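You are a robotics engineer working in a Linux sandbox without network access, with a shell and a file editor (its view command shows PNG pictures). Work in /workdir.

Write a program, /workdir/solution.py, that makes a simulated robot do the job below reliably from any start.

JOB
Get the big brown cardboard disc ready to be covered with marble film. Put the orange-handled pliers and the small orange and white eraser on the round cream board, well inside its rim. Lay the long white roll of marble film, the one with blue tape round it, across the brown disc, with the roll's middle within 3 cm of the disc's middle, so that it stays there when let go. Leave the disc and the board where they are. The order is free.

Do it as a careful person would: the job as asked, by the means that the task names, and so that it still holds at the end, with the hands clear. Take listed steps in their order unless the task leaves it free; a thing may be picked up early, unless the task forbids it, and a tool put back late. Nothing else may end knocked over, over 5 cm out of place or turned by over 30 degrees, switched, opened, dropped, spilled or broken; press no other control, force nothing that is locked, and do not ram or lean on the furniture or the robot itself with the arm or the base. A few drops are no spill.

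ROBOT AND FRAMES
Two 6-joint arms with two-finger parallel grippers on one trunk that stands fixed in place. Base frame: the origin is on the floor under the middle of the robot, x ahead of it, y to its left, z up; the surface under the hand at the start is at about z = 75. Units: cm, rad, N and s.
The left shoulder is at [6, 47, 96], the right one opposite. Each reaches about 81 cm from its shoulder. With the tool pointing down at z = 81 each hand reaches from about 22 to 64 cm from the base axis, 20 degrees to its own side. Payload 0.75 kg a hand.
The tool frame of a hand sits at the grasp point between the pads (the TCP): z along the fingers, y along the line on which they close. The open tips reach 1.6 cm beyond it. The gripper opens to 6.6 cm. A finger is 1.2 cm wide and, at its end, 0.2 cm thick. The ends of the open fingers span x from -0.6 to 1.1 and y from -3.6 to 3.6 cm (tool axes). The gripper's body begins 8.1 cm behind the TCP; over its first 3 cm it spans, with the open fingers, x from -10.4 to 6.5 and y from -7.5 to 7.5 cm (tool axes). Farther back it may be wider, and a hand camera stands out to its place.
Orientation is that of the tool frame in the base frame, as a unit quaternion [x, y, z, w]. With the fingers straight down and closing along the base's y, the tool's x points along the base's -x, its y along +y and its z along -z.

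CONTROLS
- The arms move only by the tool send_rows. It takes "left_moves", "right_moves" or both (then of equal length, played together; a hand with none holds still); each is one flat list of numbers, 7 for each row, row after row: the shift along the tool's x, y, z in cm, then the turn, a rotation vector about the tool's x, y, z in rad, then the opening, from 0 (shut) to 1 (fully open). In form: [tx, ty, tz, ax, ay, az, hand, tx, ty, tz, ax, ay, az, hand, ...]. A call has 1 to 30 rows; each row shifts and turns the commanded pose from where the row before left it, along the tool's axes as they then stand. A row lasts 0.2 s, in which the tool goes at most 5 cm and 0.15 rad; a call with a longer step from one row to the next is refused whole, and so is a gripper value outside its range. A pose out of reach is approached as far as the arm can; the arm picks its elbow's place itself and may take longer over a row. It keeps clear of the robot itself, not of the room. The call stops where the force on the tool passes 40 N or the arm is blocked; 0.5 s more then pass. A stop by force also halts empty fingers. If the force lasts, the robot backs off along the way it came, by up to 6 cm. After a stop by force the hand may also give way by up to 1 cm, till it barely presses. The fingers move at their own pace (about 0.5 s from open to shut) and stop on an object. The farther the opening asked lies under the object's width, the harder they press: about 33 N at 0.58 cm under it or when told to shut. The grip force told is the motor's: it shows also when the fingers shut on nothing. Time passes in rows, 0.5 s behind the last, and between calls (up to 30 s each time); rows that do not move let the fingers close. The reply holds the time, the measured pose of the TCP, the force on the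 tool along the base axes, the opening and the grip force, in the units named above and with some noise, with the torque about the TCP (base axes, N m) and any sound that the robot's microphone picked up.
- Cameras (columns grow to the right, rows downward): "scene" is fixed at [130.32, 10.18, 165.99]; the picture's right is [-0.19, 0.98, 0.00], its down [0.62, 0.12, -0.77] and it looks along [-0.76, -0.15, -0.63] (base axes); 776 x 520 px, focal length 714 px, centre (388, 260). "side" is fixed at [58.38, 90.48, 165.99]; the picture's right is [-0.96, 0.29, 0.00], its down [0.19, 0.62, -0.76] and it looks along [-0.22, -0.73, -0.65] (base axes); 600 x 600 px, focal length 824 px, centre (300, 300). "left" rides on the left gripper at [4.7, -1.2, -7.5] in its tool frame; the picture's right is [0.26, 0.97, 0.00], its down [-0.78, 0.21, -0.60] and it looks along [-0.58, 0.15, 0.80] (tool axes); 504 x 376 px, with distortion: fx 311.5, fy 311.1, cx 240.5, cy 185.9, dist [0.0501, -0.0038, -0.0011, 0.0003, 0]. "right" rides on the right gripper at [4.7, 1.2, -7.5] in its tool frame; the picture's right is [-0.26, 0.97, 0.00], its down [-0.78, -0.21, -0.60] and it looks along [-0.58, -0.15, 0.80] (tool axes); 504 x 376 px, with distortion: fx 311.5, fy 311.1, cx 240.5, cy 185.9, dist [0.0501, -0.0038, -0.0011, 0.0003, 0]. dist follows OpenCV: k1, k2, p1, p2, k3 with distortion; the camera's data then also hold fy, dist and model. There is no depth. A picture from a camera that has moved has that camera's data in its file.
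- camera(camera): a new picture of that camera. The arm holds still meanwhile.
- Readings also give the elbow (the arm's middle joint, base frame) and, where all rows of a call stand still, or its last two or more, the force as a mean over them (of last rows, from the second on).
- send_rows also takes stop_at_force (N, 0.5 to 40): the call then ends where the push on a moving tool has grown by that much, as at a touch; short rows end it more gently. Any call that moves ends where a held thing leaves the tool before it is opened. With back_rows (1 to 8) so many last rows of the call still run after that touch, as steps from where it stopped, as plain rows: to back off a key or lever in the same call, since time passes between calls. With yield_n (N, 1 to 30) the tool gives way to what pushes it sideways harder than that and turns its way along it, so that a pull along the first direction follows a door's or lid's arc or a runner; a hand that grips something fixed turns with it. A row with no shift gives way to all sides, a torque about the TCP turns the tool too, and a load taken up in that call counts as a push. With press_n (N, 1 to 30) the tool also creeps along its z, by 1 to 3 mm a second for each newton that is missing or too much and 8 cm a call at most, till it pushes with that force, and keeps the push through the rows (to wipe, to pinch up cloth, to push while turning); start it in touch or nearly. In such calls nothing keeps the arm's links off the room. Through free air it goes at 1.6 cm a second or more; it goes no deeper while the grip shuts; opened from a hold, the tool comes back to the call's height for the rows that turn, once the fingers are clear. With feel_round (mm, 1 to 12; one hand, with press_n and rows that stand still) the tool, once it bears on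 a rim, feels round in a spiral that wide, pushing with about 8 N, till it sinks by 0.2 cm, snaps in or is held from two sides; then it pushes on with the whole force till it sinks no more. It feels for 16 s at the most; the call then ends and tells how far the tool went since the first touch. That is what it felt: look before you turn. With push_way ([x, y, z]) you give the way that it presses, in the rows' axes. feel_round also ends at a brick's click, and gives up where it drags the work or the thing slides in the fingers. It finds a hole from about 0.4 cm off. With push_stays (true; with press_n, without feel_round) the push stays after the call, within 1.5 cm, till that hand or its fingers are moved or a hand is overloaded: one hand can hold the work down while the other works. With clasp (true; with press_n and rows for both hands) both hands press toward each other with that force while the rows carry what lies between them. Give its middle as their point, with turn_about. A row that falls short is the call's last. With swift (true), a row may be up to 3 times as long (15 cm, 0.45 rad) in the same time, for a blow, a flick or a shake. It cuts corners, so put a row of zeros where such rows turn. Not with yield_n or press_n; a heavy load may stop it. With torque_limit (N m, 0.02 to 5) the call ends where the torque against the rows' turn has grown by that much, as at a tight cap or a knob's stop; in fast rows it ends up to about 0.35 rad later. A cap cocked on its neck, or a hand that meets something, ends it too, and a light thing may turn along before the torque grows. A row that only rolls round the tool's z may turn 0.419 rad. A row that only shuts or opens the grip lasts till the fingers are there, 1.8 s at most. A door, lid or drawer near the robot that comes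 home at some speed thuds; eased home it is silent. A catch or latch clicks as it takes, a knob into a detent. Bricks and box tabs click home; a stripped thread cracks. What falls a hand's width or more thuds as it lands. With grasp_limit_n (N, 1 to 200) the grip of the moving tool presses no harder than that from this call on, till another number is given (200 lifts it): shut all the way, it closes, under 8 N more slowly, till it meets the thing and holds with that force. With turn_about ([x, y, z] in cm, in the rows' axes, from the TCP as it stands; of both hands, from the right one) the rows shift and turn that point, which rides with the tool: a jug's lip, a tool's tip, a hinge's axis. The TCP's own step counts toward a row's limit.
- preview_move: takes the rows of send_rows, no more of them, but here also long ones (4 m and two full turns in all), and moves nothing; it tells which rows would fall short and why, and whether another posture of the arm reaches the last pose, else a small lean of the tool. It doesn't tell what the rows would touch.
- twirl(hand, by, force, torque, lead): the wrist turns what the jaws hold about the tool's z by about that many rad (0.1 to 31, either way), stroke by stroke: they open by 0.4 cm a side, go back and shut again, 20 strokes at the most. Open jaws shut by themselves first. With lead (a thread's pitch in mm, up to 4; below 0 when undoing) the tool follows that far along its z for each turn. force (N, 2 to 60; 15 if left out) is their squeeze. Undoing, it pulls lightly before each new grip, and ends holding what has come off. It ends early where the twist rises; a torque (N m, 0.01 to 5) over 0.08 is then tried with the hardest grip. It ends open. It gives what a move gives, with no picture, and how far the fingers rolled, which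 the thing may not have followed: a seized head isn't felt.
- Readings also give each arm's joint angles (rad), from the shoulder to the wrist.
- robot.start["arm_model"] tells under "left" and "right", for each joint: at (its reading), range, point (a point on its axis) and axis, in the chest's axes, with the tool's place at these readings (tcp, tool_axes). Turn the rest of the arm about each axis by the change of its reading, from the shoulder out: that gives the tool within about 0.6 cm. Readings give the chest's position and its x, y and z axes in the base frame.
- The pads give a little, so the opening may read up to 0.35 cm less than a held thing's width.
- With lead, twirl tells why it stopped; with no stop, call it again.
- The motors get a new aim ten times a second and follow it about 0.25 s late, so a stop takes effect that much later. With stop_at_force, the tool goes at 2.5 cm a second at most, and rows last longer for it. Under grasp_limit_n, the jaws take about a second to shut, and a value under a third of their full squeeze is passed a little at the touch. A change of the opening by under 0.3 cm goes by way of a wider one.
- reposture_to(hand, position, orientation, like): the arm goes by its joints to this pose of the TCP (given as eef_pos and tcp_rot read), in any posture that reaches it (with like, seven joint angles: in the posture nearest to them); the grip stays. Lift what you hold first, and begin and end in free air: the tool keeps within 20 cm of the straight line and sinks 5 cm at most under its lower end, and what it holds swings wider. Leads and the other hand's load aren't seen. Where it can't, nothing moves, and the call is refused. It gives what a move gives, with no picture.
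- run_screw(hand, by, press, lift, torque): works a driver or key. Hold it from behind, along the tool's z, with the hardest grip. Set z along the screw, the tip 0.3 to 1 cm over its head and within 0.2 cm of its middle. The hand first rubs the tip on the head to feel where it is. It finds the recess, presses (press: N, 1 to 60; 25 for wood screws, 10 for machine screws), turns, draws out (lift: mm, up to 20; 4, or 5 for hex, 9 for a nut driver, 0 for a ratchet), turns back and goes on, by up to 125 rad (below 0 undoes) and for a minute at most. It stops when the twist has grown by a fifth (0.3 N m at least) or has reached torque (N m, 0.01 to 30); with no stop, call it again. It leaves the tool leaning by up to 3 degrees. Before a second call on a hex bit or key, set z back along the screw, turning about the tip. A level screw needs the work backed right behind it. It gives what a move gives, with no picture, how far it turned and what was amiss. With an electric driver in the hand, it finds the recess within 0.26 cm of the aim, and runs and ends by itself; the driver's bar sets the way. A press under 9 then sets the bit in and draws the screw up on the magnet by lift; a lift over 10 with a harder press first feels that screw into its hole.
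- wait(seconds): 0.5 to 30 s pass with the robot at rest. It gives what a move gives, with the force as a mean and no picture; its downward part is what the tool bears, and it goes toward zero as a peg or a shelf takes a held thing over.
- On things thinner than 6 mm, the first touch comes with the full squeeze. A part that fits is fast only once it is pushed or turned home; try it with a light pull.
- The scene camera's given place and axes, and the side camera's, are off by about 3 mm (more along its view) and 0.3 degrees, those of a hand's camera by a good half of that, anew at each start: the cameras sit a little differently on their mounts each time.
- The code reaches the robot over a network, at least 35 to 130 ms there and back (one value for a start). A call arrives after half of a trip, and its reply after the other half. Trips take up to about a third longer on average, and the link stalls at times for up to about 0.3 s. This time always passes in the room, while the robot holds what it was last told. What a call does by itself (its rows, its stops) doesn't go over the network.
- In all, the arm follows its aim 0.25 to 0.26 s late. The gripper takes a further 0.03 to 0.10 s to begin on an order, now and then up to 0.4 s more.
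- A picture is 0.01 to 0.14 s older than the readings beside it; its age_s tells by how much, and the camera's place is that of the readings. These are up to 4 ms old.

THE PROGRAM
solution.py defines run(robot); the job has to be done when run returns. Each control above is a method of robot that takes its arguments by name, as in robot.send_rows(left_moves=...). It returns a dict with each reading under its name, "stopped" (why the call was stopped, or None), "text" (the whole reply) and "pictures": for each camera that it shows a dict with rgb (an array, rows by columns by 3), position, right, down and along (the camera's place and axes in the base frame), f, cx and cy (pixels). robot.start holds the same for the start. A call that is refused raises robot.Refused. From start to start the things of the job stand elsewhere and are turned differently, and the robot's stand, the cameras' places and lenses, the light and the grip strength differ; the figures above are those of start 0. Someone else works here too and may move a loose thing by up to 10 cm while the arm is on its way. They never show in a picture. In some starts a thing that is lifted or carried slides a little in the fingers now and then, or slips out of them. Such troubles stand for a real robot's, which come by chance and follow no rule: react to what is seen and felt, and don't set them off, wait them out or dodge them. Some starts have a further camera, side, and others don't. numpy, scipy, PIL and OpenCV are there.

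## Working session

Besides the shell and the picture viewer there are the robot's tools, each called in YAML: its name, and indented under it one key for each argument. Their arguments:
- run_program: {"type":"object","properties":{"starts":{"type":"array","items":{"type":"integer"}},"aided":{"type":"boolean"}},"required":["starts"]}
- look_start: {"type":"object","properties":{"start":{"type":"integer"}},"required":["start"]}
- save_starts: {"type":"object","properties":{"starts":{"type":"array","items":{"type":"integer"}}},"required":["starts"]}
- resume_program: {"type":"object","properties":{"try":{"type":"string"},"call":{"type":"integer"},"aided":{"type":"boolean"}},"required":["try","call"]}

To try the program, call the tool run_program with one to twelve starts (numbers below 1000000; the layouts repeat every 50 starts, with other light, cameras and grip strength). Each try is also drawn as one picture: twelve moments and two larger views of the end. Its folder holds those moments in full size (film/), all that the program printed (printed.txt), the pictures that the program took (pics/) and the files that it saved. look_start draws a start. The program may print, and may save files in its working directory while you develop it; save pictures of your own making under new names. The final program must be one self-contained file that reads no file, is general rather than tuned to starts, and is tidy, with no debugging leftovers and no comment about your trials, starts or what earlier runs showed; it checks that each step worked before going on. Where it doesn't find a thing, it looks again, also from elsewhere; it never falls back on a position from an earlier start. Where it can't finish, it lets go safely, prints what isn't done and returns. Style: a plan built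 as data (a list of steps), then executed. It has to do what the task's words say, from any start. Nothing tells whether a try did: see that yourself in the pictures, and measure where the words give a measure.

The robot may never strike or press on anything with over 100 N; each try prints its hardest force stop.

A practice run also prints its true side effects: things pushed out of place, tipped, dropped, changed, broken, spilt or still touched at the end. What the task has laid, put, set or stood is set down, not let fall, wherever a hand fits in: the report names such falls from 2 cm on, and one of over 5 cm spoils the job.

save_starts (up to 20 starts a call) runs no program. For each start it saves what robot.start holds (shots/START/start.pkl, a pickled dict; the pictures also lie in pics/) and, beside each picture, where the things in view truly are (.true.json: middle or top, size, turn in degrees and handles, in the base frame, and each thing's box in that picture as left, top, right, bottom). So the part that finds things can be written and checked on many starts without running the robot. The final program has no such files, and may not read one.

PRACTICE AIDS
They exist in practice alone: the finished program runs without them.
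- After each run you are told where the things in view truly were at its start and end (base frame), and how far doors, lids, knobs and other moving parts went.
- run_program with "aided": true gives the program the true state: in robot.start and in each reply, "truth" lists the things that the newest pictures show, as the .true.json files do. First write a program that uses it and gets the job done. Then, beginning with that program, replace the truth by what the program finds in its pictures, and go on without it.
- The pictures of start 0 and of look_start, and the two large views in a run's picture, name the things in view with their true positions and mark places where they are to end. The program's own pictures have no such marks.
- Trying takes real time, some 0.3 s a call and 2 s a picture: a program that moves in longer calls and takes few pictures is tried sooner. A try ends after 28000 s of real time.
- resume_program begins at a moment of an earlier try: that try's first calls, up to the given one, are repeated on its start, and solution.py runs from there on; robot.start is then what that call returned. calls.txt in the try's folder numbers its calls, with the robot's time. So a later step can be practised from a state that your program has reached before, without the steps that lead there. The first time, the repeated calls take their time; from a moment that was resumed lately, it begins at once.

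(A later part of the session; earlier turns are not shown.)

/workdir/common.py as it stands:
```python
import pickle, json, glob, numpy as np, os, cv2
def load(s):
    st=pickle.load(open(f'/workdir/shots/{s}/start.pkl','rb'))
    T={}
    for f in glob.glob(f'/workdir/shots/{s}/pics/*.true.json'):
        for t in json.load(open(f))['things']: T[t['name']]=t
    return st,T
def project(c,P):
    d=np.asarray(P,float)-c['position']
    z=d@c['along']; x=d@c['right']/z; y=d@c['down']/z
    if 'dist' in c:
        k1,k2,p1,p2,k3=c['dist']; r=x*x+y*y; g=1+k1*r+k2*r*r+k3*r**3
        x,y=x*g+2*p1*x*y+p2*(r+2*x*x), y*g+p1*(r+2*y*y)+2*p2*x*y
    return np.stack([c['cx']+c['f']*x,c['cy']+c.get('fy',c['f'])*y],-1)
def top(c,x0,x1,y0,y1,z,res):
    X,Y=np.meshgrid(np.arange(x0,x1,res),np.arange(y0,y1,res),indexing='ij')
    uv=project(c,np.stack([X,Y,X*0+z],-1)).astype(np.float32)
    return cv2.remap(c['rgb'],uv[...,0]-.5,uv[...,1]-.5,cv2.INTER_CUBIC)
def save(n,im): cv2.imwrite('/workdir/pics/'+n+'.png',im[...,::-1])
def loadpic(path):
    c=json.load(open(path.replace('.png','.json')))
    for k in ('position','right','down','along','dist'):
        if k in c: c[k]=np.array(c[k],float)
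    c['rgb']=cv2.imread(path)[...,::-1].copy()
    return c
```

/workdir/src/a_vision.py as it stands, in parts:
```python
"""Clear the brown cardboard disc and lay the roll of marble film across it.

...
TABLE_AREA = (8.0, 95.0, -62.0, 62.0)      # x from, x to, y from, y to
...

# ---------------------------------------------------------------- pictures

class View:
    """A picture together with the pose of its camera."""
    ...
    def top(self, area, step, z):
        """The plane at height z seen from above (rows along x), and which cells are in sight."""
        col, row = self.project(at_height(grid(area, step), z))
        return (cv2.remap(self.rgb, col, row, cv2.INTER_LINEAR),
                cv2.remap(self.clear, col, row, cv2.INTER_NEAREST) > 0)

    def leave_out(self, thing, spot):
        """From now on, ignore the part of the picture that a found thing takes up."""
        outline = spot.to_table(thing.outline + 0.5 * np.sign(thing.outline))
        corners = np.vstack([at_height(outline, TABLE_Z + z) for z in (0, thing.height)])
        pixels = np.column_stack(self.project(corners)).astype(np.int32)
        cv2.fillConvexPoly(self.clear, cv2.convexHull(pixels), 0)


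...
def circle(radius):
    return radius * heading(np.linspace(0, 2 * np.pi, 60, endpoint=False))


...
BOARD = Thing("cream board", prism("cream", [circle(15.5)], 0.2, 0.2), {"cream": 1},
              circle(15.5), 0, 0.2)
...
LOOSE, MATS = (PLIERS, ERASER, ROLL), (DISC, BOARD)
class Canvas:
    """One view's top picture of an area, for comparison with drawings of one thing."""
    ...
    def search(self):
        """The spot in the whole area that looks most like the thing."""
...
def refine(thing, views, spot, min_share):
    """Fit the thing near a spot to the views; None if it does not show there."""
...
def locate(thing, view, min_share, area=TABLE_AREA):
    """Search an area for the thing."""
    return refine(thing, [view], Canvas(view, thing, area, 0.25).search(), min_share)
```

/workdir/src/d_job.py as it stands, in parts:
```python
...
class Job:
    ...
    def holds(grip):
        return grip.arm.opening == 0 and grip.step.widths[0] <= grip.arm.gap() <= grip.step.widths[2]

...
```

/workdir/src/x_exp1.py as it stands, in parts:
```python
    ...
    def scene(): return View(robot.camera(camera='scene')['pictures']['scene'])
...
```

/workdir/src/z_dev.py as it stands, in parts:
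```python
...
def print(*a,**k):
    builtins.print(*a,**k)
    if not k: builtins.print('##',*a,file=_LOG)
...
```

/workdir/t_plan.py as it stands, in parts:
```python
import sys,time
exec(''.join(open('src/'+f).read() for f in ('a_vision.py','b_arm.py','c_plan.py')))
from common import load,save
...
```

View /workdir/runs/010_start7/film.png

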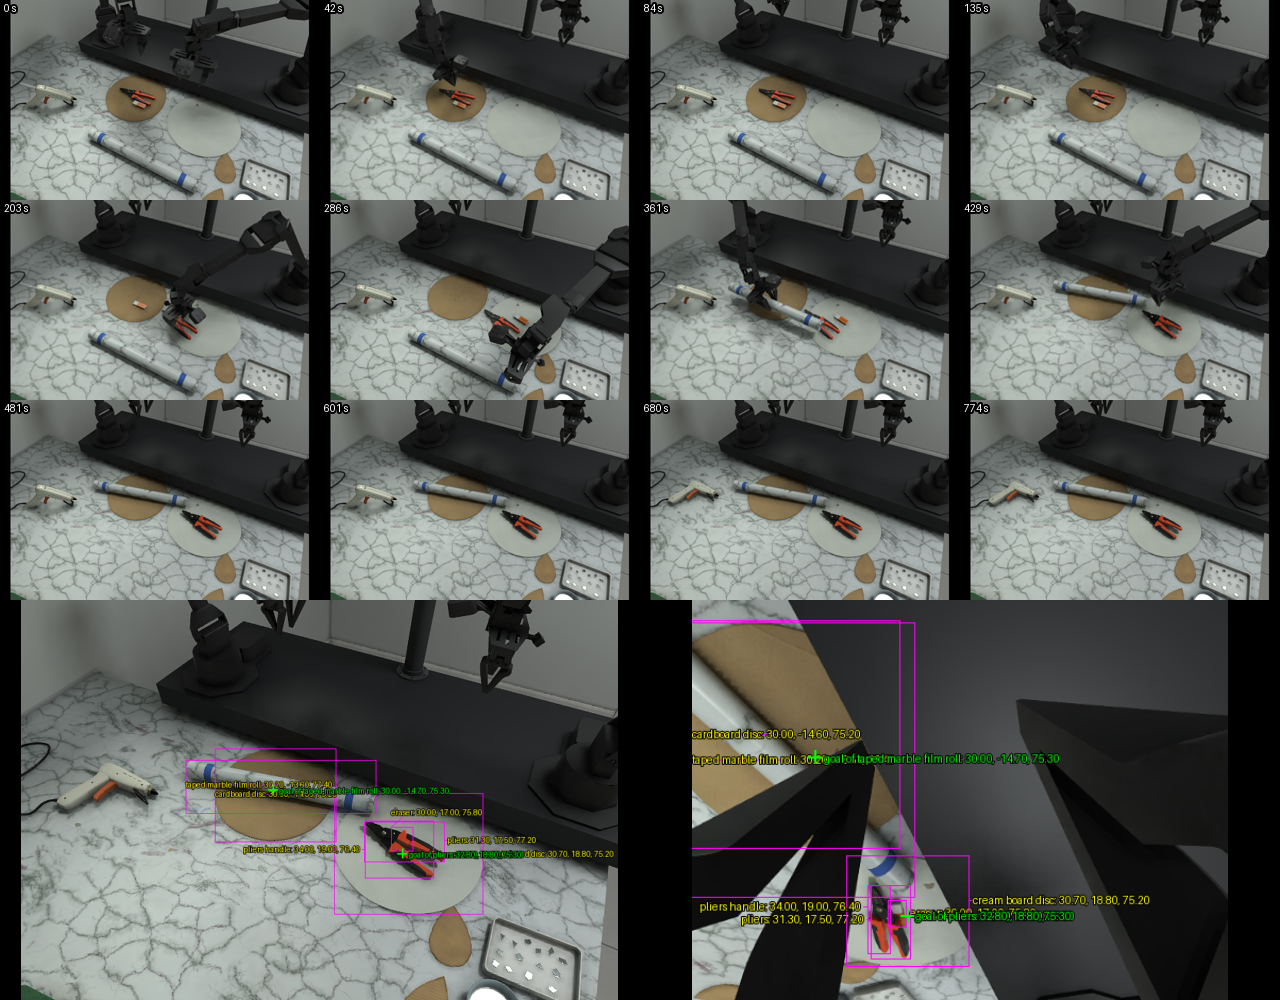

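```bash
cd /workdir && grep -E "HOLD|plan|##|survey|touch|NO FIX" runs/010_start7/log.txt | sed -n '39,88p' | cut -c1-200; echo; echo ===10;  grep -E "HOLD|plan|##|survey|touch|NO FIX" runs/010_start10/log.txt | head -64 | cut -c1-200
```

```text
  HOLD pliers shut n 18973 shift [0 0] best 1.00 kept 1.00 gap 5.93
  HOLD pliers moved n 18973 shift [0 0] best 0.99 kept 0.99 gap 5.93
## Looking again, because the left arm was stopped: stopped in row 8 (left hand): the held thing left the tool; the commanded pose is now the measured one.
survey pliers (35.4, 9.8) at 72 deg m0.96 | eraser (35.0, -8.6) at 92 deg m0.97 | film ro (57.6, 4.0) at 90 deg m0.82 | brown d (30.8, -13.9) at 0 deg m0.94 | cream b (30.0, 18.6) at 2 deg m0.54
plan left along 0.0 flip 180 lean 25 bank 0 lift 1.9 (35.0, -8.6) at 92 deg (23.7, 3.4) at 83 deg (30.0, 18.6) at 75 deg
## eraser onto the cream board: left hand, from (35.0, -8.6) at 92 deg to (30.0, 18.6) at 75 deg
  touch -0.14
  HOLD eraser shut n 7541 shift [0 0] best 1.00 kept 1.00 gap 2.11
  HOLD eraser moved n 7541 shift [0 0] best 0.96 kept 0.96 gap 2.11
  HOLD eraser moved n 7541 shift [ 0 -1] best 0.76 kept 0.75 gap 2.06
  HOLD eraser moved n 7541 shift [-1 -1] best 0.72 kept 0.72 gap 2.06
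  touch 0.23
survey pliers (35.4, 9.7) at 71 deg m0.96 | eraser (30.0, 18.6) at 77 deg m0.99 | film ro (57.6, 4.1) at 89 deg m0.82 | brown d (29.7, -13.9) at 1 deg m0.95 | cream b (30.2, 18.9) at 2 deg m0.57
plan left along 18 flip 180 lean 10 bank 8 lift 1.9 (57.6, 4.1) at 89 deg (53.8, -1.0) at 89 deg (50.0, -6.0) at 89 deg
## film roll onto the brown disc: left hand, from (57.6, 4.1) at 89 deg to (50.0, -6.0) at 89 deg
  touch -0.06
  HOLD film roll shut n 5205 shift [0 0] best 1.00 kept 1.00 gap 4.13
  HOLD film roll moved n 5205 shift [1 0] best 0.86 kept 0.86 gap 4.13
  HOLD film roll moved n 5205 shift [1 0] best 0.85 kept 0.85 gap 4.13
  HOLD film roll moved n 5205 shift [1 0] best 0.85 kept 0.85 gap 4.13
  touch -0.23
survey pliers (35.4, 9.8) at 72 deg m0.96 | eraser (29.9, 18.5) at 74 deg m0.98 | film ro (50.1, -5.8) at 89 deg m0.80 | brown d (29.7, -13.9) at 1 deg m0.95 | cream b (30.0, 18.7) at 3 deg m0.57
plan right along 0.0 flip 0 lean 29 bank 0 lift 3.25 (50.1, -5.8) at 89 deg (39.9, -9.8) at 89 deg (29.7, -13.9) at 104 deg
## film roll onto the brown disc: right hand, from (50.1, -5.8) at 89 deg to (29.7, -13.9) at 104 deg
  touch -0.13
  HOLD film roll shut n 37 shift [0 0] best 1.00 kept 1.00 gap 3.94
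  HOLD film roll moved n 37 shift [1 0] best 0.97 kept 0.38 gap 3.94
  HOLD film roll moved n 37 shift [1 0] best 0.98 kept 0.38 gap 3.94
  HOLD film roll moved n 37 shift [1 0] best 0.95 kept 0.39 gap 3.94
  touch -0.38
survey pliers (35.4, 9.8) at 72 deg m0.97 | eraser (30.0, 18.6) at 76 deg m0.99 | film ro (29.8, -13.1) at 103 deg m0.83 | brown d (29.7, -13.7) at -1 deg m0.95 | cream b (29.8, 18.3) at 4 deg m0.52
plan left along -0.2 flip 180 lean 0 bank 0 lift 3.2 (35.4, 9.8) at 72 deg (33.3, 13.8) at 73 deg (31.2, 17.9) at 75 deg
## pliers onto the cream board: left hand, from (35.4, 9.8) at 72 deg to (31.2, 17.9) at 75 deg
  touch 0.04
  HOLD pliers shut n 19524 shift [0 0] best 1.00 kept 1.00 gap 5.96
  HOLD pliers moved n 19524 shift [0 0] best 0.99 kept 0.99 gap 5.96
  HOLD pliers moved n 19524 shift [0 0] best 0.99 kept 0.99 gap 5.96
  HOLD pliers moved n 19524 shift [-1  0] best 0.97 kept 0.96 gap 5.93
  touch 1.5
survey pliers (31.2, 17.2) at 79 deg m0.86 | eraser (52.9, -48.5) at 61 deg m0.58 | film ro (29.8, -13.0) at 103 deg m0.84 | brown d (29.8, -13.8) at -1 deg m0.95 | cream b (30.1, 18.8) at 2 deg m0.64
plan right along 0.0 flip 0 lean 25 bank 0 lift 1.9 (52.9, -48.5) at 61 deg (56.2, -22.3) at 101 deg (42.0, 0.0) at 101 deg
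## eraser onto the cream board: right hand, from (52.9, -48.5) at 61 deg to (42.0, 0.0) at 101 deg
## Looking again, because the eraser is no longer where it was seen.
survey pliers (31.1, 17.2) at 79 deg m0.86 | eraser (52.9, -48.6) at 45 deg m0.54 | film ro (29.8, -13.0) at 103 deg m0.84 | brown d (29.8, -13.8) at -1 deg m0.95 | cream b (30.1, 18.6) at 2 deg m0.62
plan right along 0.0 flip 0 lean 18 bank 0 lift 1.9 (52.9, -48.6) at 45 deg (56.2, -22.3) at 85 deg (42.0, 0.0) at 85 deg
## eraser onto the cream board: right hand, from (52.9, -48.6) at 45 deg to (42.0, 0.0) at 85 deg
## Looking again, because the eraser is no longer where it was seen.
survey pliers (31.1, 17.2) at 79 deg m0.86 | film ro (29.8, -13.0) at 103 deg m0.84 | brown d (29.7, -13.8) at -0 deg m0.95 | cream b (30.1, 18.6) at 3 deg m0.62 | eraser (46.5, 62.0) at -63 deg m0.70
plan left along 0.0 flip 0 lean 0 bank 0 lift 1.9 (46.5, 62.0) at -63 deg (32.3, 42.9) at 255 deg (25.1, 20.2) at 255 deg
## eraser onto the cream board: left hand, from (46.5, 62.0) at -63 deg to (25.1, 20.2) at 255 deg

===10
survey pliers (31.4, -20.3) at 91 deg m0.95 | eraser (35.6, -14.5) at 88 deg m0.79 | film ro (62.6, -8.0) at 90 deg m0.85 | brown d (31.4, -19.9) at -0 deg m0.92 | cream b (25.4, 11.7) at 0 deg m0.94
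plan right along -0.2 flip 0 lean 10 bank 0 lift 3.2 (31.4, -20.3) at 91 deg (30.1, -5.5) at 76 deg (28.8, 9.2) at 60 deg
## pliers onto the cream board: right hand, from (31.4, -20.3) at 91 deg to (28.8, 9.2) at 60 deg
  touch 0.29
  HOLD pliers shut n 16936 shift [0 0] best 1.00 kept 1.00 gap 5.92
  HOLD pliers moved n 16936 shift [0 0] best 0.99 kept 0.99 gap 5.92
  HOLD pliers moved n 16936 shift [0 0] best 0.99 kept 0.99 gap 5.92
  HOLD pliers moved n 16936 shift [0 0] best 0.99 kept 0.99 gap 5.92
  touch 0.25
survey pliers (28.0, 9.6) at 60 deg m0.96 | eraser (35.8, -14.5) at 88 deg m0.93 | film ro (62.6, -8.0) at 90 deg m0.85 | brown d (31.4, -19.9) at -0 deg m0.92 | cream b (21.2, 11.6) at 10 deg m0.61
plan left along -0.2 flip 0 lean 0 bank 0 lift 1.9 (28.0, 9.6) at 60 deg (26.4, 10.6) at 75 deg (24.7, 11.6) at 90 deg
## pliers onto the cream board: left hand, from (28.0, 9.6) at 60 deg to (24.7, 11.6) at 90 deg
  touch 1.28
  touch 1.31
  touch -0.11
  HOLD pliers shut n 17462 shift [0 0] best 1.00 kept 1.00 gap 5.95
  HOLD pliers moved n 17462 shift [0 0] best 0.99 kept 0.99 gap 5.95
  HOLD pliers moved n 17462 shift [0 0] best 0.99 kept 0.99 gap 5.95
  HOLD pliers moved n 17462 shift [0 0] best 0.99 kept 0.99 gap 5.95
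  touch 0.05
survey pliers (25.2, 11.0) at 91 deg m0.96 | eraser (35.8, -14.5) at 89 deg m0.93 | film ro (62.6, -8.0) at 90 deg m0.85 | brown d (31.4, -19.9) at -0 deg m0.92 | cream b (25.3, 11.7) at -0 deg m0.93
plan right along 0.0 flip 0 lean 18 bank 0 lift 3.25 (35.8, -14.5) at 89 deg (30.9, -1.8) at 89 deg (25.9, 10.9) at 90 deg
## eraser onto the cream board: right hand, from (35.8, -14.5) at 89 deg to (25.9, 10.9) at 90 deg
  touch 0.08
  HOLD eraser shut n 16480 shift [0 0] best 1.00 kept 1.00 gap 2.07
  HOLD eraser moved n 16480 shift [0 0] best 0.92 kept 0.92 gap 2.07
  HOLD eraser moved n 16480 shift [0 0] best 0.65 kept 0.65 gap 2.07
  HOLD eraser moved n 16480 shift [0 0] best 0.58 kept 0.58 gap 2.07
  touch 1.33
survey pliers (25.2, 11.2) at 91 deg m0.64 | eraser (24.0, 12.2) at 91 deg m0.87 | film ro (62.6, -8.0) at 90 deg m0.85 | brown d (30.7, -20.1) at -0 deg m0.93 | cream b (25.4, 11.7) at 0 deg m0.94
## eraser onto the cream board: no grip reaches it at (24.0, 12.2) at 91 deg
  touch -0.2
survey pliers (31.6, 11.2) at 96 deg m0.64 | eraser (30.2, 12.4) at 94 deg m0.89 | film ro (62.6, -8.0) at 90 deg m0.85 | brown d (30.7, -20.1) at -0 deg m0.93 | cream b (22.0, 11.6) at 9 deg m0.64
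plan left along -0.2 flip 180 lean 0 bank 0 lift 3.2 (31.6, 11.2) at 96 deg (27.9, 10.6) at 93 deg (24.3, 10.0) at 90 deg
## pliers onto the cream board: left hand, from (31.6, 11.2) at 96 deg to (24.3, 10.0) at 90 deg
  touch -0.04
  HOLD pliers shut n 14970 shift [0 0] best 1.00 kept 1.00 gap 5.93
  HOLD pliers moved n 14970 shift [0 0] best 0.99 kept 0.99 gap 5.93
  HOLD pliers moved n 14970 shift [0 0] best 0.98 kept 0.98 gap 5.93
  HOLD pliers moved n 14970 shift [0 0] best 0.99 kept 0.99 gap 5.93
  touch -0.3
survey pliers (24.7, 10.1) at 92 deg m0.63 | eraser (23.2, 11.1) at 91 deg m0.88 | film ro (62.6, -8.0) at 90 deg m0.85 | brown d (30.7, -20.1) at -0 deg m0.93 | cream b (25.5, 11.6) at 1 deg m0.94
## eraser onto the cream board: no grip reaches it at (23.2, 11.1) at 91 deg
  touch -0.22
survey pliers (30.7, 10.0) at 97 deg m0.62 | eraser (29.0, 11.2) at 94 deg m0.90 | film ro (62.6, -8.0) at 90 deg m0.85 | brown d (30.7, -20.1) at -0 deg m0.93 | cream b (21.3, 11.2) at 12 deg m0.62
plan right along -0.2 flip 0 lean 25 bank 0 lift 3.2 (30.7, 10.0) at 97 deg (27.3, 0.1) at 97 deg (20.3, 7.9) at 150 deg
## pliers onto the cream board: right hand, from (30.7, 10.0) at 97 deg to (20.3, 7.9) at 150 deg
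  touch 0.1
  HOLD pliers shut n 5742 shift [0 0] best 1.00 kept 1.00 gap 5.96
  HOLD pliers moved n 5742 shift [0 0] best 1.01 kept 1.01 gap 5.96
  HOLD pliers moved n 5742 shift [0 0] best 1.00 kept 1.00 gap 5.96
  HOLD pliers moved n 5742 shift [-8  0] best 0.63 kept 0.58 gap 5.87
  HOLD pliers moved n 5742 shift [-9  1] best 0.62 kept 0.56 gap 5.88
  HOLD pliers moved n 5742 shift [  8 -29] best 0.60 kept 0.50 gap 5.9
  HOLD pliers moved n 5742 shift [  9 -28] best 0.56 kept 0.49 gap 5.92
  HOLD pliers moved n 5742 shift [-15   6] best 0.55 kept 0.49 gap 5.92
  touch 1.52
survey pliers (25.6, 6.2) at 128 deg m0.65 | eraser (24.2, 6.9) at 128 deg m0.92 | film ro (62.6, -8.0) at 90 deg m0.85 | brown d (30.7, -20.1) at -0 deg m0.93 | cream b (25.5, 11.7) at 1 deg m0.93
plan left along -0.2 flip 180 lean 0 bank 0 lift 3.2 (25.6, 6.2) at 128 deg (35.3, 5.5) at 124 deg (28.8, 12.7) at 120 deg
## pliers onto the cream board: left hand, from (25.6, 6.2) at 128 deg to (28.8, 12.7) at 120 deg
## Looking again, because the pliers is no longer where it was seen.
survey pliers (25.6, 6.2) at 128 deg m0.65 | eraser (24.1, 7.0) at 127 deg m0.93 | film ro (62.6, -8.0) at 90 deg m0.85 | brown d (30.7, -20.1) at -0 deg m0.93 | cream b (25.5, 11.6) at 2 deg m0.94
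plan left along -0.2 flip 180 lean 0 bank 0 lift 3.2 (25.6, 6.2) at 128 deg (35.3, 5.4) at 124 deg (28.8, 12.7) at 120 deg
## pliers onto the cream board: left hand, from (25.6, 6.2) at 128 deg to (28.8, 12.7) at 120 deg
```

View /workdir/runs/010_start13/film.png

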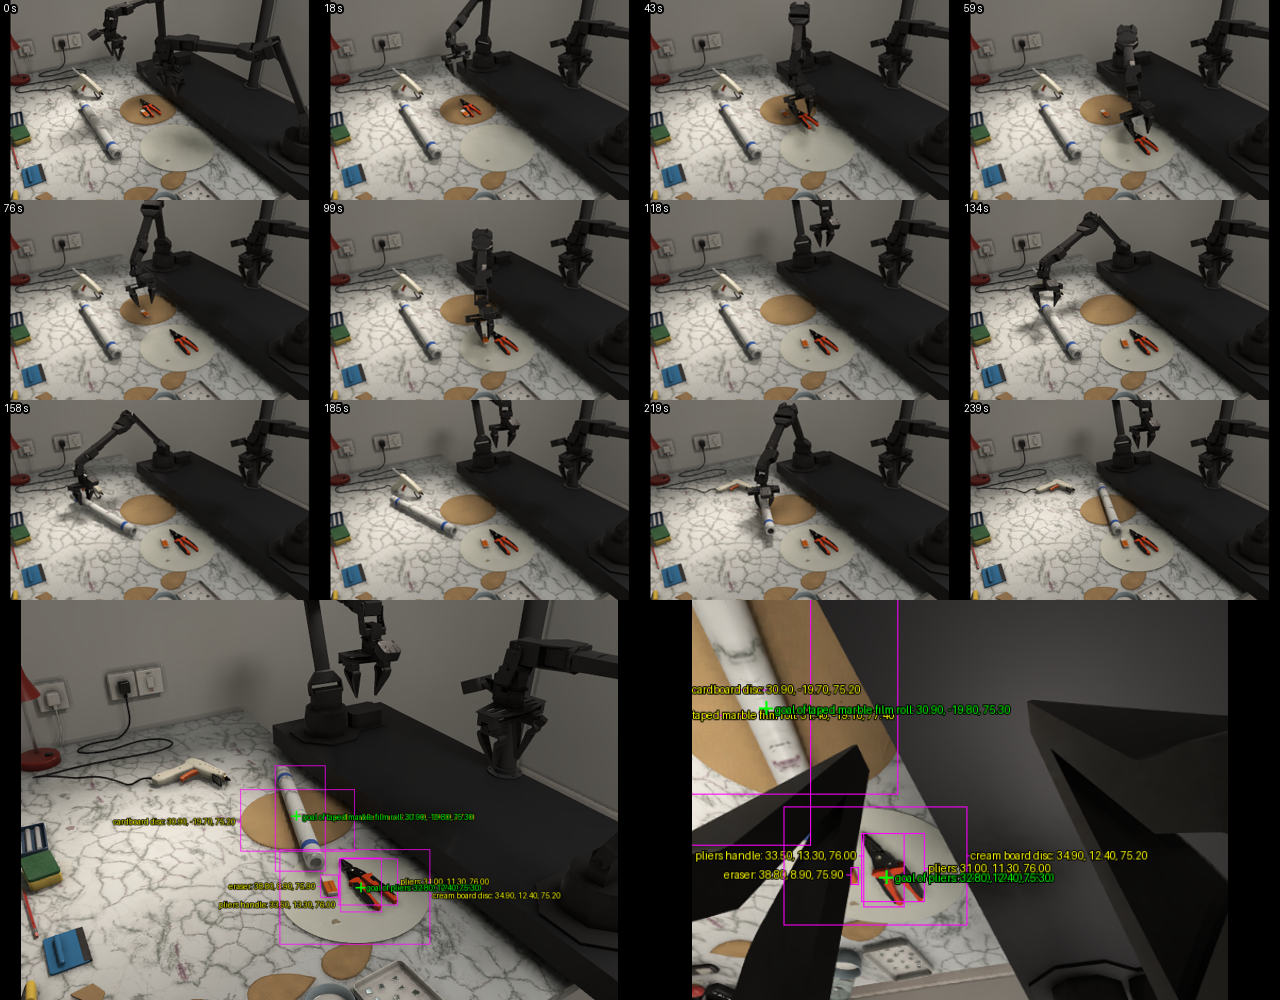

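```bash
cd /workdir && awk '/## eraser/{f=1} f{print} /carried/{if(f)exit}' runs/010_start11/log.txt | cut -c1-150; grep survey runs/010_start11/log.txt | cut -c1-200; python3 -c "
import cv2,glob,numpy as np
ims=[cv2.imread(f) for f in ['runs/010_start7/hold%d.png'%i for i in (1,2,4,5)]+['runs/010_start3/hold%d.png'%i for i in (4,5,6)]]
W=max(i.shape[1] for i in ims)
cv2.imwrite('pics/holds.png',np.vstack([np.pad(i,((0,0),(0,W-i.shape[1]),(0,0))) for i in ims]))
"; grep -E "HOLD|plan|##|survey|touch|NO FIX" runs/010_start3/log.txt | tail -27 | cut -c1-200
```

```text
## eraser onto the cream board: left hand, from (40.1, -4.3) at 89 deg to (24.3, 26.2) at 60 deg
  gap 6.6 -> 6.51 0.1 F [ 0.4 -3.2 -6.2]
  look [ 0.17 -1.1  -0.68] [-0.33 -0.09  0.05]
    m l t167.0 [40.14 -0.31 85.16] err [ 0.22  0.36 -0.08] [-0.1  0.1  0.2] F [-14.   17.2   1.6] gap 6.51
    m l t167.8 [40.14 -0.31 85.16] err [ 0.04 -0.1  -0.09] [0.  0.  0.3] F [-14.4  15.9   0.6] gap 6.51
  look [-0.03 -1.2  -0.87] [-0.31 -0.03  0.07]
  recheck eraser (40.2, -4.4) at 89 deg [ 0.14 -0.12] -0.2 m0.94
    m l t169.9 [40.2  -4.23 82.5 ] err [ 0.05  0.04 -0.07] [ 0.2  0.2 -0.5] F [-17.   21.9   1.6] gap 6.51
    m l t171.3 [40.2  -4.23 80.2 ] err [0.05 0.04 0.01] [-0.  -0.3  0.4] F [ 5.4 -4.6  5.3] gap 6.51
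  recheck eraser (40.2, -4.3) at 90 deg [-0.01  0.14] 1.1 m0.97
  gap 4.6 -> 4.59 0.0 F [ 5.4 -5.6  5. ]
    m l t173.3 [40.19 -4.1  79.5 ] err [-0.05 -0.13 -0.01] [-0.3  0.1 -0. ] F [ 4.3 -4.7  5.3] gap 4.59
    m l t174.1 [40.19 -4.1  78.9 ] err [-0.08  0.18 -0.33] [ 0.6  0.2 -0. ] F [-11.2  13.7   2.7] gap 4.59
    T l t174.8 [40.19 -4.1  78.65] err [-0.05  0.05 -0.05] [ 0.1  0.1 -0.1] F [ 2.8 -2.6  5. ] gap 4.59
    T l t175.6 [40.19 -4.1  78.4 ] err [-0.01 -0.    0.19] [-0.2 -0.1 -0.1] F [ 1.7 -2.5  5.5] gap 4.59
    T l t176.5 [40.19 -4.1  78.15] err [-0.05  0.03  0.16] [-0.  -0.1  0. ] F [-1.7  2.6  4.4] gap 4.59
    T l t177.2 [40.19 -4.1  77.9 ] err [-0.02  0.04  0.11] [-0.  -0.1  0. ] F [-3.5  3.1  5.1] gap 4.59
    T l t178.0 [40.19 -4.1  77.65] err [-0.07  0.05  0.08] [-0.   0.1 -0.1] F [-4.6  6.1  5.6] gap 4.59
    T l t178.8 [40.19 -4.1  77.4 ] err [-0.06  0.06  0.05] [-0.   0.1 -0.1] F [-5.3  6.7  5.7] gap 4.59
    T l t179.5 [40.19 -4.1  77.15] err [-0.07  0.1   0.04] [ 0.2  0.1 -0.1] F [-10.6  12.4   6.5] gap 4.6
    T l t180.3 [40.19 -4.1  76.9 ] err [ 0.   -0.01  0.28] [-0.3 -0.  -0.2] F [-4.3  5.7  7.5] gap 4.62
  touch 0.18
    m l t181.0 [40.19 -4.11 77.49] err [-0.04 -0.01 -0.29] [0.1 0.1 0.1] F [ 2.9 -1.9 -6.1] gap 4.59
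  gap 0 -> 2.07 32.7 F [ 2.3 -3.2 -0.3]
  gap 0 -> 2.07 32.7 F [ 2.6 -2.5 -0.4]
  HOLD eraser shut n 14295 shift [0 0] best 1.00 kept 1.00 gap 2.07
  HOLD eraser moved n 14295 shift [-1  0] best 0.60 kept 0.60 gap 2.07
    m l t186.0 [40.19 -4.1  80.25] err [-0.13  0.1  -0.33] [ 0.4  0.3 -0.3] F [-2.2  3.6 -9.5] gap 2.07
  HOLD eraser moved n 14295 shift [0 0] best 0.51 kept 0.51 gap 2.07
  HOLD eraser moved n 14295 shift [ 2 -8] best 0.40 kept 0.40 gap 2.07
  carried err [ 0.4  -0.21  0.47] [ 10.8  -8.6 -10.2] 2.07
survey pliers (35.9, -10.1) at 91 deg m0.95 | eraser (40.2, -4.3) at 87 deg m0.92 | film ro (59.6, 5.1) at 90 deg m0.85 | brown d (35.9, -9.9) at 1 deg m0.90 | cream b (28.5, 23.1) at 1 deg m0.94
survey pliers (36.0, -10.3) at 89 deg m0.94 | eraser (40.3, -4.2) at 88 deg m0.93 | film ro (59.6, 5.1) at 90 deg m0.85 | brown d (35.9, -9.9) at -0 deg m0.90 | cream b (28.4, 23.1) at 2 deg m0.94
survey pliers (34.2, 4.1) at 66 deg m0.95 | eraser (40.1, -4.2) at 88 deg m0.96 | film ro (59.6, 5.1) at 90 deg m0.85 | brown d (35.6, -9.9) at -0 deg m0.89 | cream b (28.4, 23.1) at 2 deg m0.94
survey pliers (30.4, 22.0) at 59 deg m0.95 | eraser (40.1, -4.3) at 89 deg m0.95 | film ro (59.6, 5.1) at 90 deg m0.85 | brown d (35.6, -9.9) at -0 deg m0.90 | cream b (28.5, 23.1) at 1 deg m0.92
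survey pliers (30.4, 22.1) at 60 deg m0.96 | eraser (24.5, 26.2) at 54 deg m0.97 | film ro (59.6, 5.1) at 90 deg m0.85 | brown d (35.2, -9.9) at -1 deg m0.90 | cream b (28.4, 23.1) at 2 deg m0.93
survey pliers (30.4, 22.1) at 60 deg m0.96 | eraser (24.5, 26.3) at 53 deg m0.97 | film ro (52.0, 3.9) at 100 deg m0.84 | brown d (35.2, -9.9) at -1 deg m0.89 | cream b (28.5, 23.1) at 1 deg m0.92
survey pliers (30.4, 22.0) at 59 deg m0.95 | eraser (24.5, 26.3) at 54 deg m0.97 | film ro (34.7, -10.3) at 100 deg m0.84 | brown d (34.6, -10.2) at 2 deg m0.87 | cream b (28.4, 23.1) at 1 deg m0.94
  HOLD eraser moved n 9031 shift [-32  10] best 0.35 kept 0.34 gap 2.09
  touch 0.3
survey pliers (28.0, 18.1) at 62 deg m0.97 | eraser (23.2, 24.9) at 61 deg m0.98 | film ro (55.0, -7.8) at 90 deg m0.88 | brown d (31.5, -14.4) at 1 deg m0.92 | cream b (24.9, 19.8) at 0 deg m0.95
plan right along 0.0 flip 0 lean 29 bank -8 lift 1.9 (55.0, -7.8) at 90 deg (42.2, -7.3) at 89 deg (31.5, -14.4) at 88 deg
## film roll onto the brown disc: right hand, from (55.0, -7.8) at 90 deg to (31.5, -14.4) at 88 deg
  touch -0.08
  HOLD film roll shut n 99 shift [0 0] best 1.00 kept 1.00 gap 4.12
  HOLD film roll moved n 99 shift [2 0] best 0.90 kept 0.39 gap 4.12
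## Looking again, because the right arm was stopped: stopped in row 14 (right hand): the held thing left the tool; the commanded pose is now the measured one.
survey pliers (28.0, 18.1) at 62 deg m0.97 | eraser (23.1, 24.9) at 60 deg m0.98 | film ro (47.1, -7.3) at 90 deg m0.89 | brown d (31.3, -14.5) at 0 deg m0.93 | cream b (24.9, 19.8) at 1 deg m0.95
plan right along 0.0 flip 0 lean 20 bank 0 lift 1.9 (47.1, -7.3) at 90 deg (39.2, -10.9) at 89 deg (31.3, -14.5) at 88 deg
## film roll onto the brown disc: right hand, from (47.1, -7.3) at 90 deg to (31.3, -14.5) at 88 deg
  touch 0.42
  HOLD film roll shut n 197 shift [0 0] best 1.00 kept 1.00 gap 3.98
  HOLD film roll moved n 197 shift [1 0] best 0.99 kept 0.80 gap 3.98
  HOLD film roll moved n 197 shift [1 0] best 0.99 kept 0.79 gap 3.98
  HOLD film roll moved n 197 shift [1 0] best 0.98 kept 0.76 gap 3.98
  touch -0.62
survey pliers (28.0, 18.2) at 63 deg m0.97 | eraser (23.2, 24.9) at 60 deg m0.98 | film ro (30.8, -14.5) at 87 deg m0.89 | brown d (31.5, -12.7) at -1 deg m0.92 | cream b (25.0, 19.8) at 1 deg m0.96
plan right along 0.0 flip 0 lean 0 bank 0 lift 1.9 (30.8, -14.5) at 87 deg (31.2, -13.6) at 88 deg (31.5, -12.7) at 88 deg
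## film roll onto the brown disc: right hand, from (30.8, -14.5) at 87 deg to (31.5, -12.7) at 88 deg
  touch -0.01
  HOLD film roll shut n 0 shift [-60 -60] best 0.00 kept 0.00 gap 4.02
  HOLD film roll moved n 0 shift [-60 -60] best 0.00 kept 0.00 gap 4.02
  touch -0.12
survey pliers (28.0, 18.1) at 62 deg m0.97 | eraser (23.2, 24.9) at 60 deg m0.98 | film ro (31.0, -12.9) at 88 deg m0.89 | brown d (31.5, -12.7) at -1 deg m0.92 | cream b (24.9, 19.8) at -1 deg m0.95
## All steps are done.
```

View /workdir/pics/holds.png

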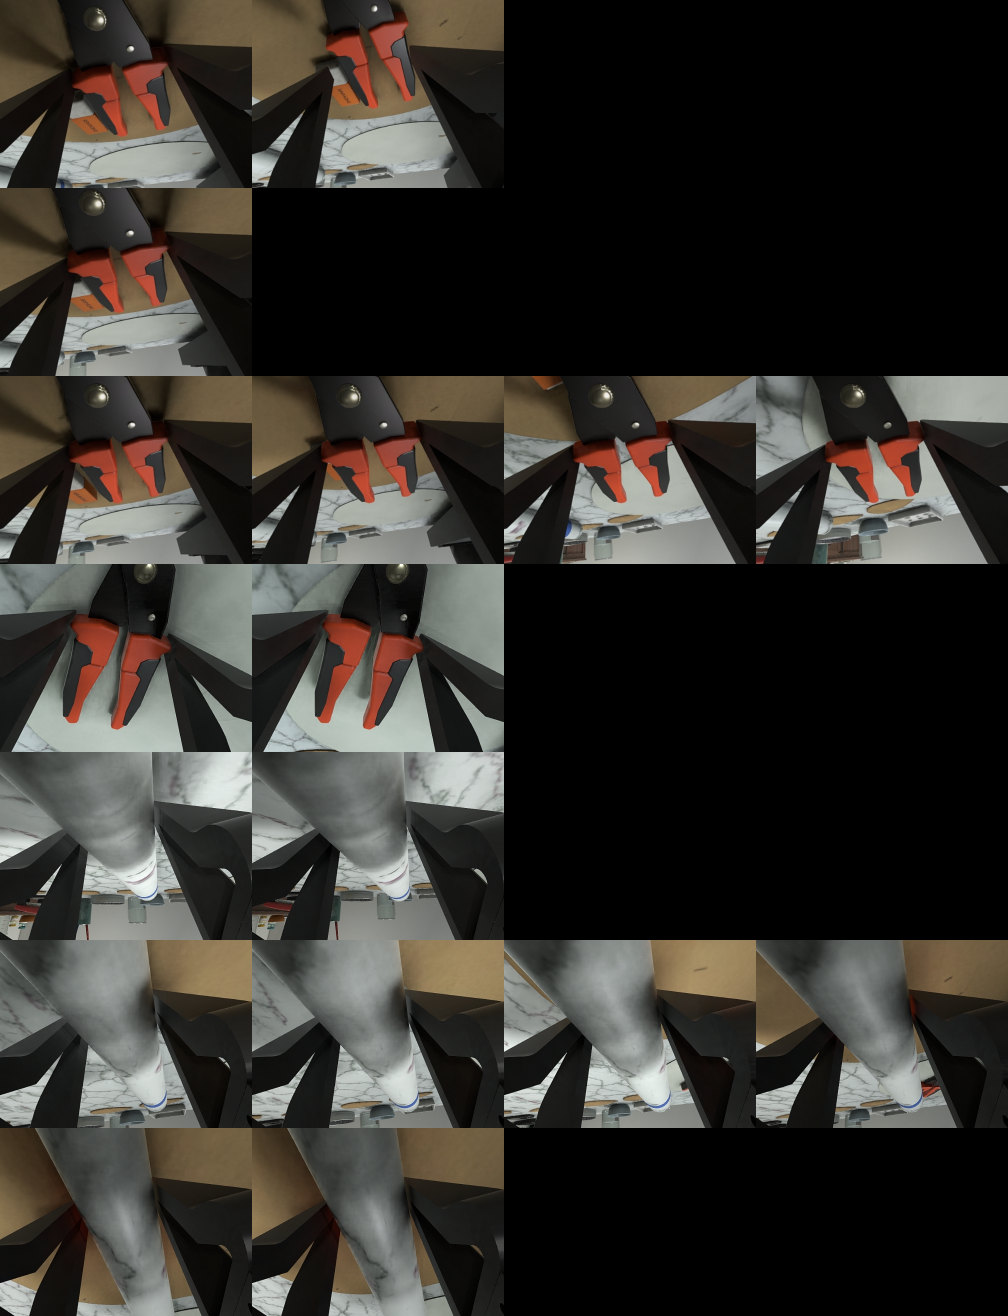

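```bash
cd /workdir && awk '/from \(47.1/{f=1} f{print} /survey/{if(f)exit}' runs/010_start3/log.txt | cut -c1-140 | tail -42; cat > t_haz.py <<'EOF'
import sys
exec(''.join(open('src/'+f).read() for f in ('a_vision.py','b_arm.py','c_plan.py')))
from common import load,save
from multiprocessing import Pool
def one(s):
    st,T=load(s); v=View(st['pictures']['scene'])
    im=np.clip(v.top(TABLE_AREA,0.4,75)[0]*200,0,255).astype(np.uint8)
    d=np.array(T['cardboard disc']['centre'][:2]); a=np.radians(T['cardboard disc']['yaw']+90)
    R=np.array([[np.cos(a),-np.sin(a)],[np.sin(a),np.cos(a)]])
    for p in ([16,-21],[18.3,-24.3],[22.1,-30.4],[24.3,-33.7]):
        q=(d+R@p-TABLE_AREA[::2])/0.4; cv2.circle(im,(int(q[1]),int(q[0])),2,(0,255,0),-1)
    cv2.putText(im,str(s),(5,20),0,0.7,(0,255,0),2)
    return im[:190,:160]
ims=[one(s) for s in range(40)]
save('haz',np.vstack([np.hstack(ims[i:i+8]) for i in range(0,40,8)]))
EOF
python3 t_haz.py
```

```text
  recheck film roll (47.0, -7.3) at 90 deg [-0.09  0.04] -0.0 m0.84
    m r t228.4 [47.05 -6.89 82.21] err [-0.02  0.01  0.01] [-0.1  0.  -0.3] F [-13.7 -12.8   2.6] gap 6.6
    m r t229.4 [47.05 -6.89 81.37] err [-0.04 -0.05 -0.16] [-0.3 -0.  -0.1] F [-4.2 -4.6  3.1] gap 6.6
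  recheck film roll (47.1, -7.3) at 90 deg [0.05 0.03] 0.3 m0.84
  gap 6.6 -> 6.6 0.0 F [-4.3 -4.5  3.8]
    m r t232.0 [47.1  -6.86 79.21] err [-0.02 -0.04  0.06] [-0.2 -0.1  0.2] F [-2.9 -1.8  4.7] gap 6.6
    m r t232.8 [47.1  -6.86 78.61] err [-0.01  0.04 -0.03] [ 0.2  0.2 -0.2] F [-3.8 -1.7  4.7] gap 6.6
    T r t233.5 [47.1  -6.86 78.36] err [ 0.05  0.05 -0.01] [ 0.1  0.  -0.2] F [-3.2 -1.7  4.1] gap 6.6
    T r t234.3 [47.1  -6.86 78.11] err [0.07 0.02 0.01] [ 0.1  0.  -0.2] F [-3.6 -3.1  4.5] gap 6.6
    T r t235.0 [47.1  -6.86 77.86] err [ 0.07 -0.    0.03] [ 0.1  0.1 -0.2] F [-3.8 -3.9  4.8] gap 6.6
    T r t235.8 [47.1  -6.86 77.61] err [0.11 0.02 0.1 ] [ 0.2 -0.1 -0.1] F [4.  3.2 5.7] gap 6.6
    T r t236.5 [47.1  -6.86 77.36] err [ 0.12 -0.01  0.14] [ 0.2 -0.1 -0.1] F [0.6 0.3 5. ] gap 6.6
    T r t237.4 [47.1  -6.86 77.11] err [ 0.09 -0.    0.15] [ 0.2 -0.3 -0.1] F [3.4 2.8 5. ] gap 6.6
    T r t238.2 [47.1  -6.86 76.86] err [ 0.1  -0.02  0.29] [ 0.2 -0.3 -0.1] F [-3.2 -3.3  6.5] gap 6.6
    T r t238.9 [47.1  -6.86 76.61] err [0.12 0.01 0.52] [ 0.2 -0.2 -0.3] F [-4.3 -5.   9.1] gap 6.6
  touch 0.42
    m r t239.7 [47.22 -6.85 77.63] err [-0.27 -0.24 -0.56] [-0.6  0.9  0. ] F [-2.4  0.  -4.1] gap 6.59
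  gap 0 -> 3.98 23.9 F [7.6 7.  0.7]
  gap 0 -> 3.98 24.6 F [8.6 6.7 1.1]
  HOLD film roll shut n 197 shift [0 0] best 1.00 kept 1.00 gap 3.98
  HOLD film roll moved n 197 shift [1 0] best 0.99 kept 0.80 gap 3.98
    m r t244.7 [47.1  -6.86 79.11] err [-0.14 -0.15 -1.05] [-0.5  0.6  0.2] F [  2.8   1.5 -10.3] gap 3.98
  HOLD film roll moved n 197 shift [1 0] best 0.99 kept 0.79 gap 3.98
  HOLD film roll moved n 197 shift [1 0] best 0.98 kept 0.76 gap 3.98
  carried err [0.08 0.01 0.3 ] [11.   9.5 -9.2] 3.98
    m r t251.2 [ 31.27 -14.09  79.41] err [ 0.08 -0.06 -0.01] [ 0.  -0.2  0.1] F [  8.1   6.4 -10.6] gap 3.98
    m r t252.0 [ 31.27 -14.09  78.81] err [-0.03  0.08  0.47] [ 0.6 -0.7  0.5] F [ 1.5 -0.6  4.1] gap 3.98
    T r t252.8 [ 31.27 -14.09  78.56] err [-0.28 -0.18 -0.16] [-0.5  0.1  0.1] F [-5.3 -7.8  3.4] gap 3.98
    T r t253.6 [ 31.27 -14.09  78.31] err [-0.42 -0.2  -0.24] [-0.7  0.6 -0.1] F [-7.  -7.9  3.4] gap 3.98
    T r t254.4 [ 31.27 -14.09  78.06] err [-0.4  -0.18 -0.23] [-0.7  0.8 -0.1] F [-6.3 -7.6  4.6] gap 3.98
    T r t255.2 [ 31.27 -14.09  77.81] err [-0.35 -0.12 -0.11] [-0.4  0.6 -0.1] F [-2.8 -2.8  3.4] gap 3.98
    T r t255.9 [ 31.27 -14.09  77.56] err [-0.33 -0.09 -0.16] [-0.5  0.5 -0.2] F [-2.6 -3.1  3.7] gap 3.98
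    T r t256.7 [ 31.27 -14.09  77.31] err [-0.35 -0.11 -0.2 ] [-0.6  0.5 -0.1] F [-5.3 -6.3  4.9] gap 3.98
    T r t257.6 [ 31.27 -14.09  77.06] err [-0.31 -0.08 -0.12] [-0.4  0.4 -0. ] F [-5.7 -6.4  4. ] gap 3.98
    T r t258.4 [ 31.27 -14.09  76.81] err [-0.21  0.02  0.08] [-0.3  0.2 -0.1] F [-3.1 -4.4  2.8] gap 3.95
    T r t259.2 [ 31.27 -14.09  76.56] err [-0.19  0.11  0.33] [-0.2  0.1 -0.2] F [-4.5 -5.8 11.5] gap 3.91
  touch -0.62
    m r t259.9 [ 31.08 -13.98  77.01] err [-0.04 -0.07 -0.12] [-0.2  0.   0. ] F [  7.   5. -12.] gap 3.9
  gap 5.3 -> 5.32 0.1 F [ 7.4  5.  -8.3]
    m r t264.9 [ 30.97 -13.96  80.1 ] err [0.07 0.18 0.31] [ 0.1 -0.6 -0. ] F [-1.7 -2.3 -8.7] gap 5.32
    m r t266.7 [ 30.88 -16.3   88.7 ] err [ 0.02 -0.01 -0.01] [ 0.1  0.2 -0.4] F [-1.2  0.6 -9.2] gap 5.32
survey pliers (28.0, 18.2) at 63 deg m0.97 | eraser (23.2, 24.9) at 60 deg m0.98 | film ro (30.8, -14.5) at 87 deg m0.89 | brown d (31.5, -1
```

View /workdir/pics/haz.png

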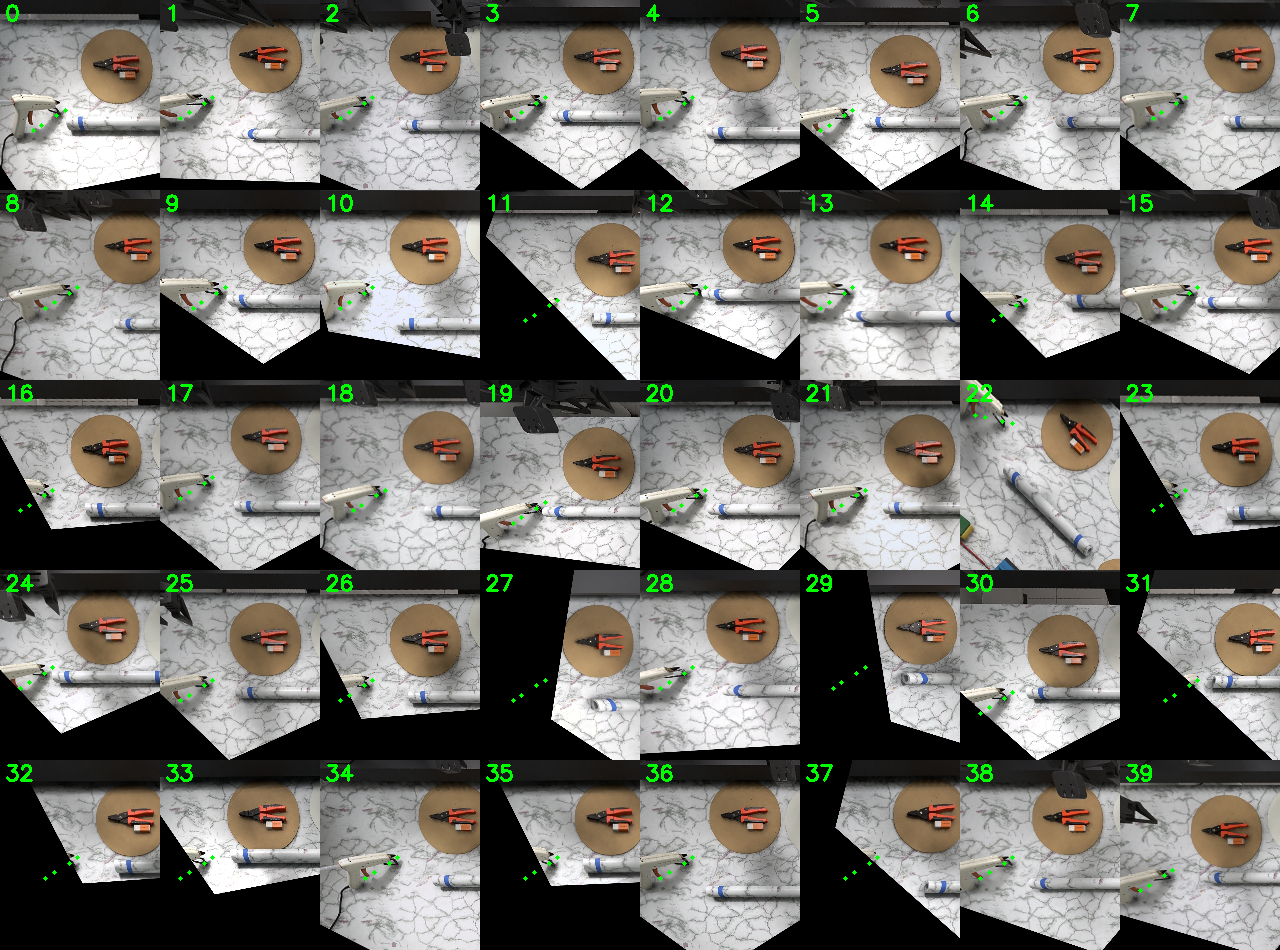

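```bash
cd /workdir && cat > t_dbg.py <<'EOF'
import sys,glob
exec(open('src/a_vision.py').read())
from common import loadpic,save
ims=[]
for f in (sorted(glob.glob('runs/010_start10/pics/*scene.png'))[2],sorted(glob.glob('runs/010_start7/pics/*scene.png'))[1],sorted(glob.glob('runs/010_start7/pics/*scene.png'))[12]):
    v=View(loadpic(f))
    for t in LOOSE:
        s=locate(t,v,.6)
        if s: v.leave_out(t,s)
    c=Canvas(v,BOARD,TABLE_AREA,0.25); s=c.search(); r=refine(BOARD,[v],s,0.3); print(f,s,r,r and r.match)
    rgb=v.top(TABLE_AREA,.25,75)[0]
    ims.append(np.hstack([np.clip(rgb*200,0,255)[:220,100:],np.dstack([c.maps['cream']*255]*2+[c.seen*120])[:220,100:]]).astype(np.uint8))
save('dbg',np.vstack(ims))
EOF
python3 t_dbg.py
```

```text
runs/010_start10/pics/059_scene.png (25.5, 11.5) at 0 deg (21.2, 11.6) at 10 deg 0.6054890751838684
runs/010_start7/pics/004_scene.png (30.8, 19.0) at 0 deg (30.3, 18.9) at 1 deg 0.5956354141235352
runs/010_start7/pics/298_scene.png (30.5, 19.0) at 0 deg (30.0, 18.7) at 3 deg 0.5660275816917419
```

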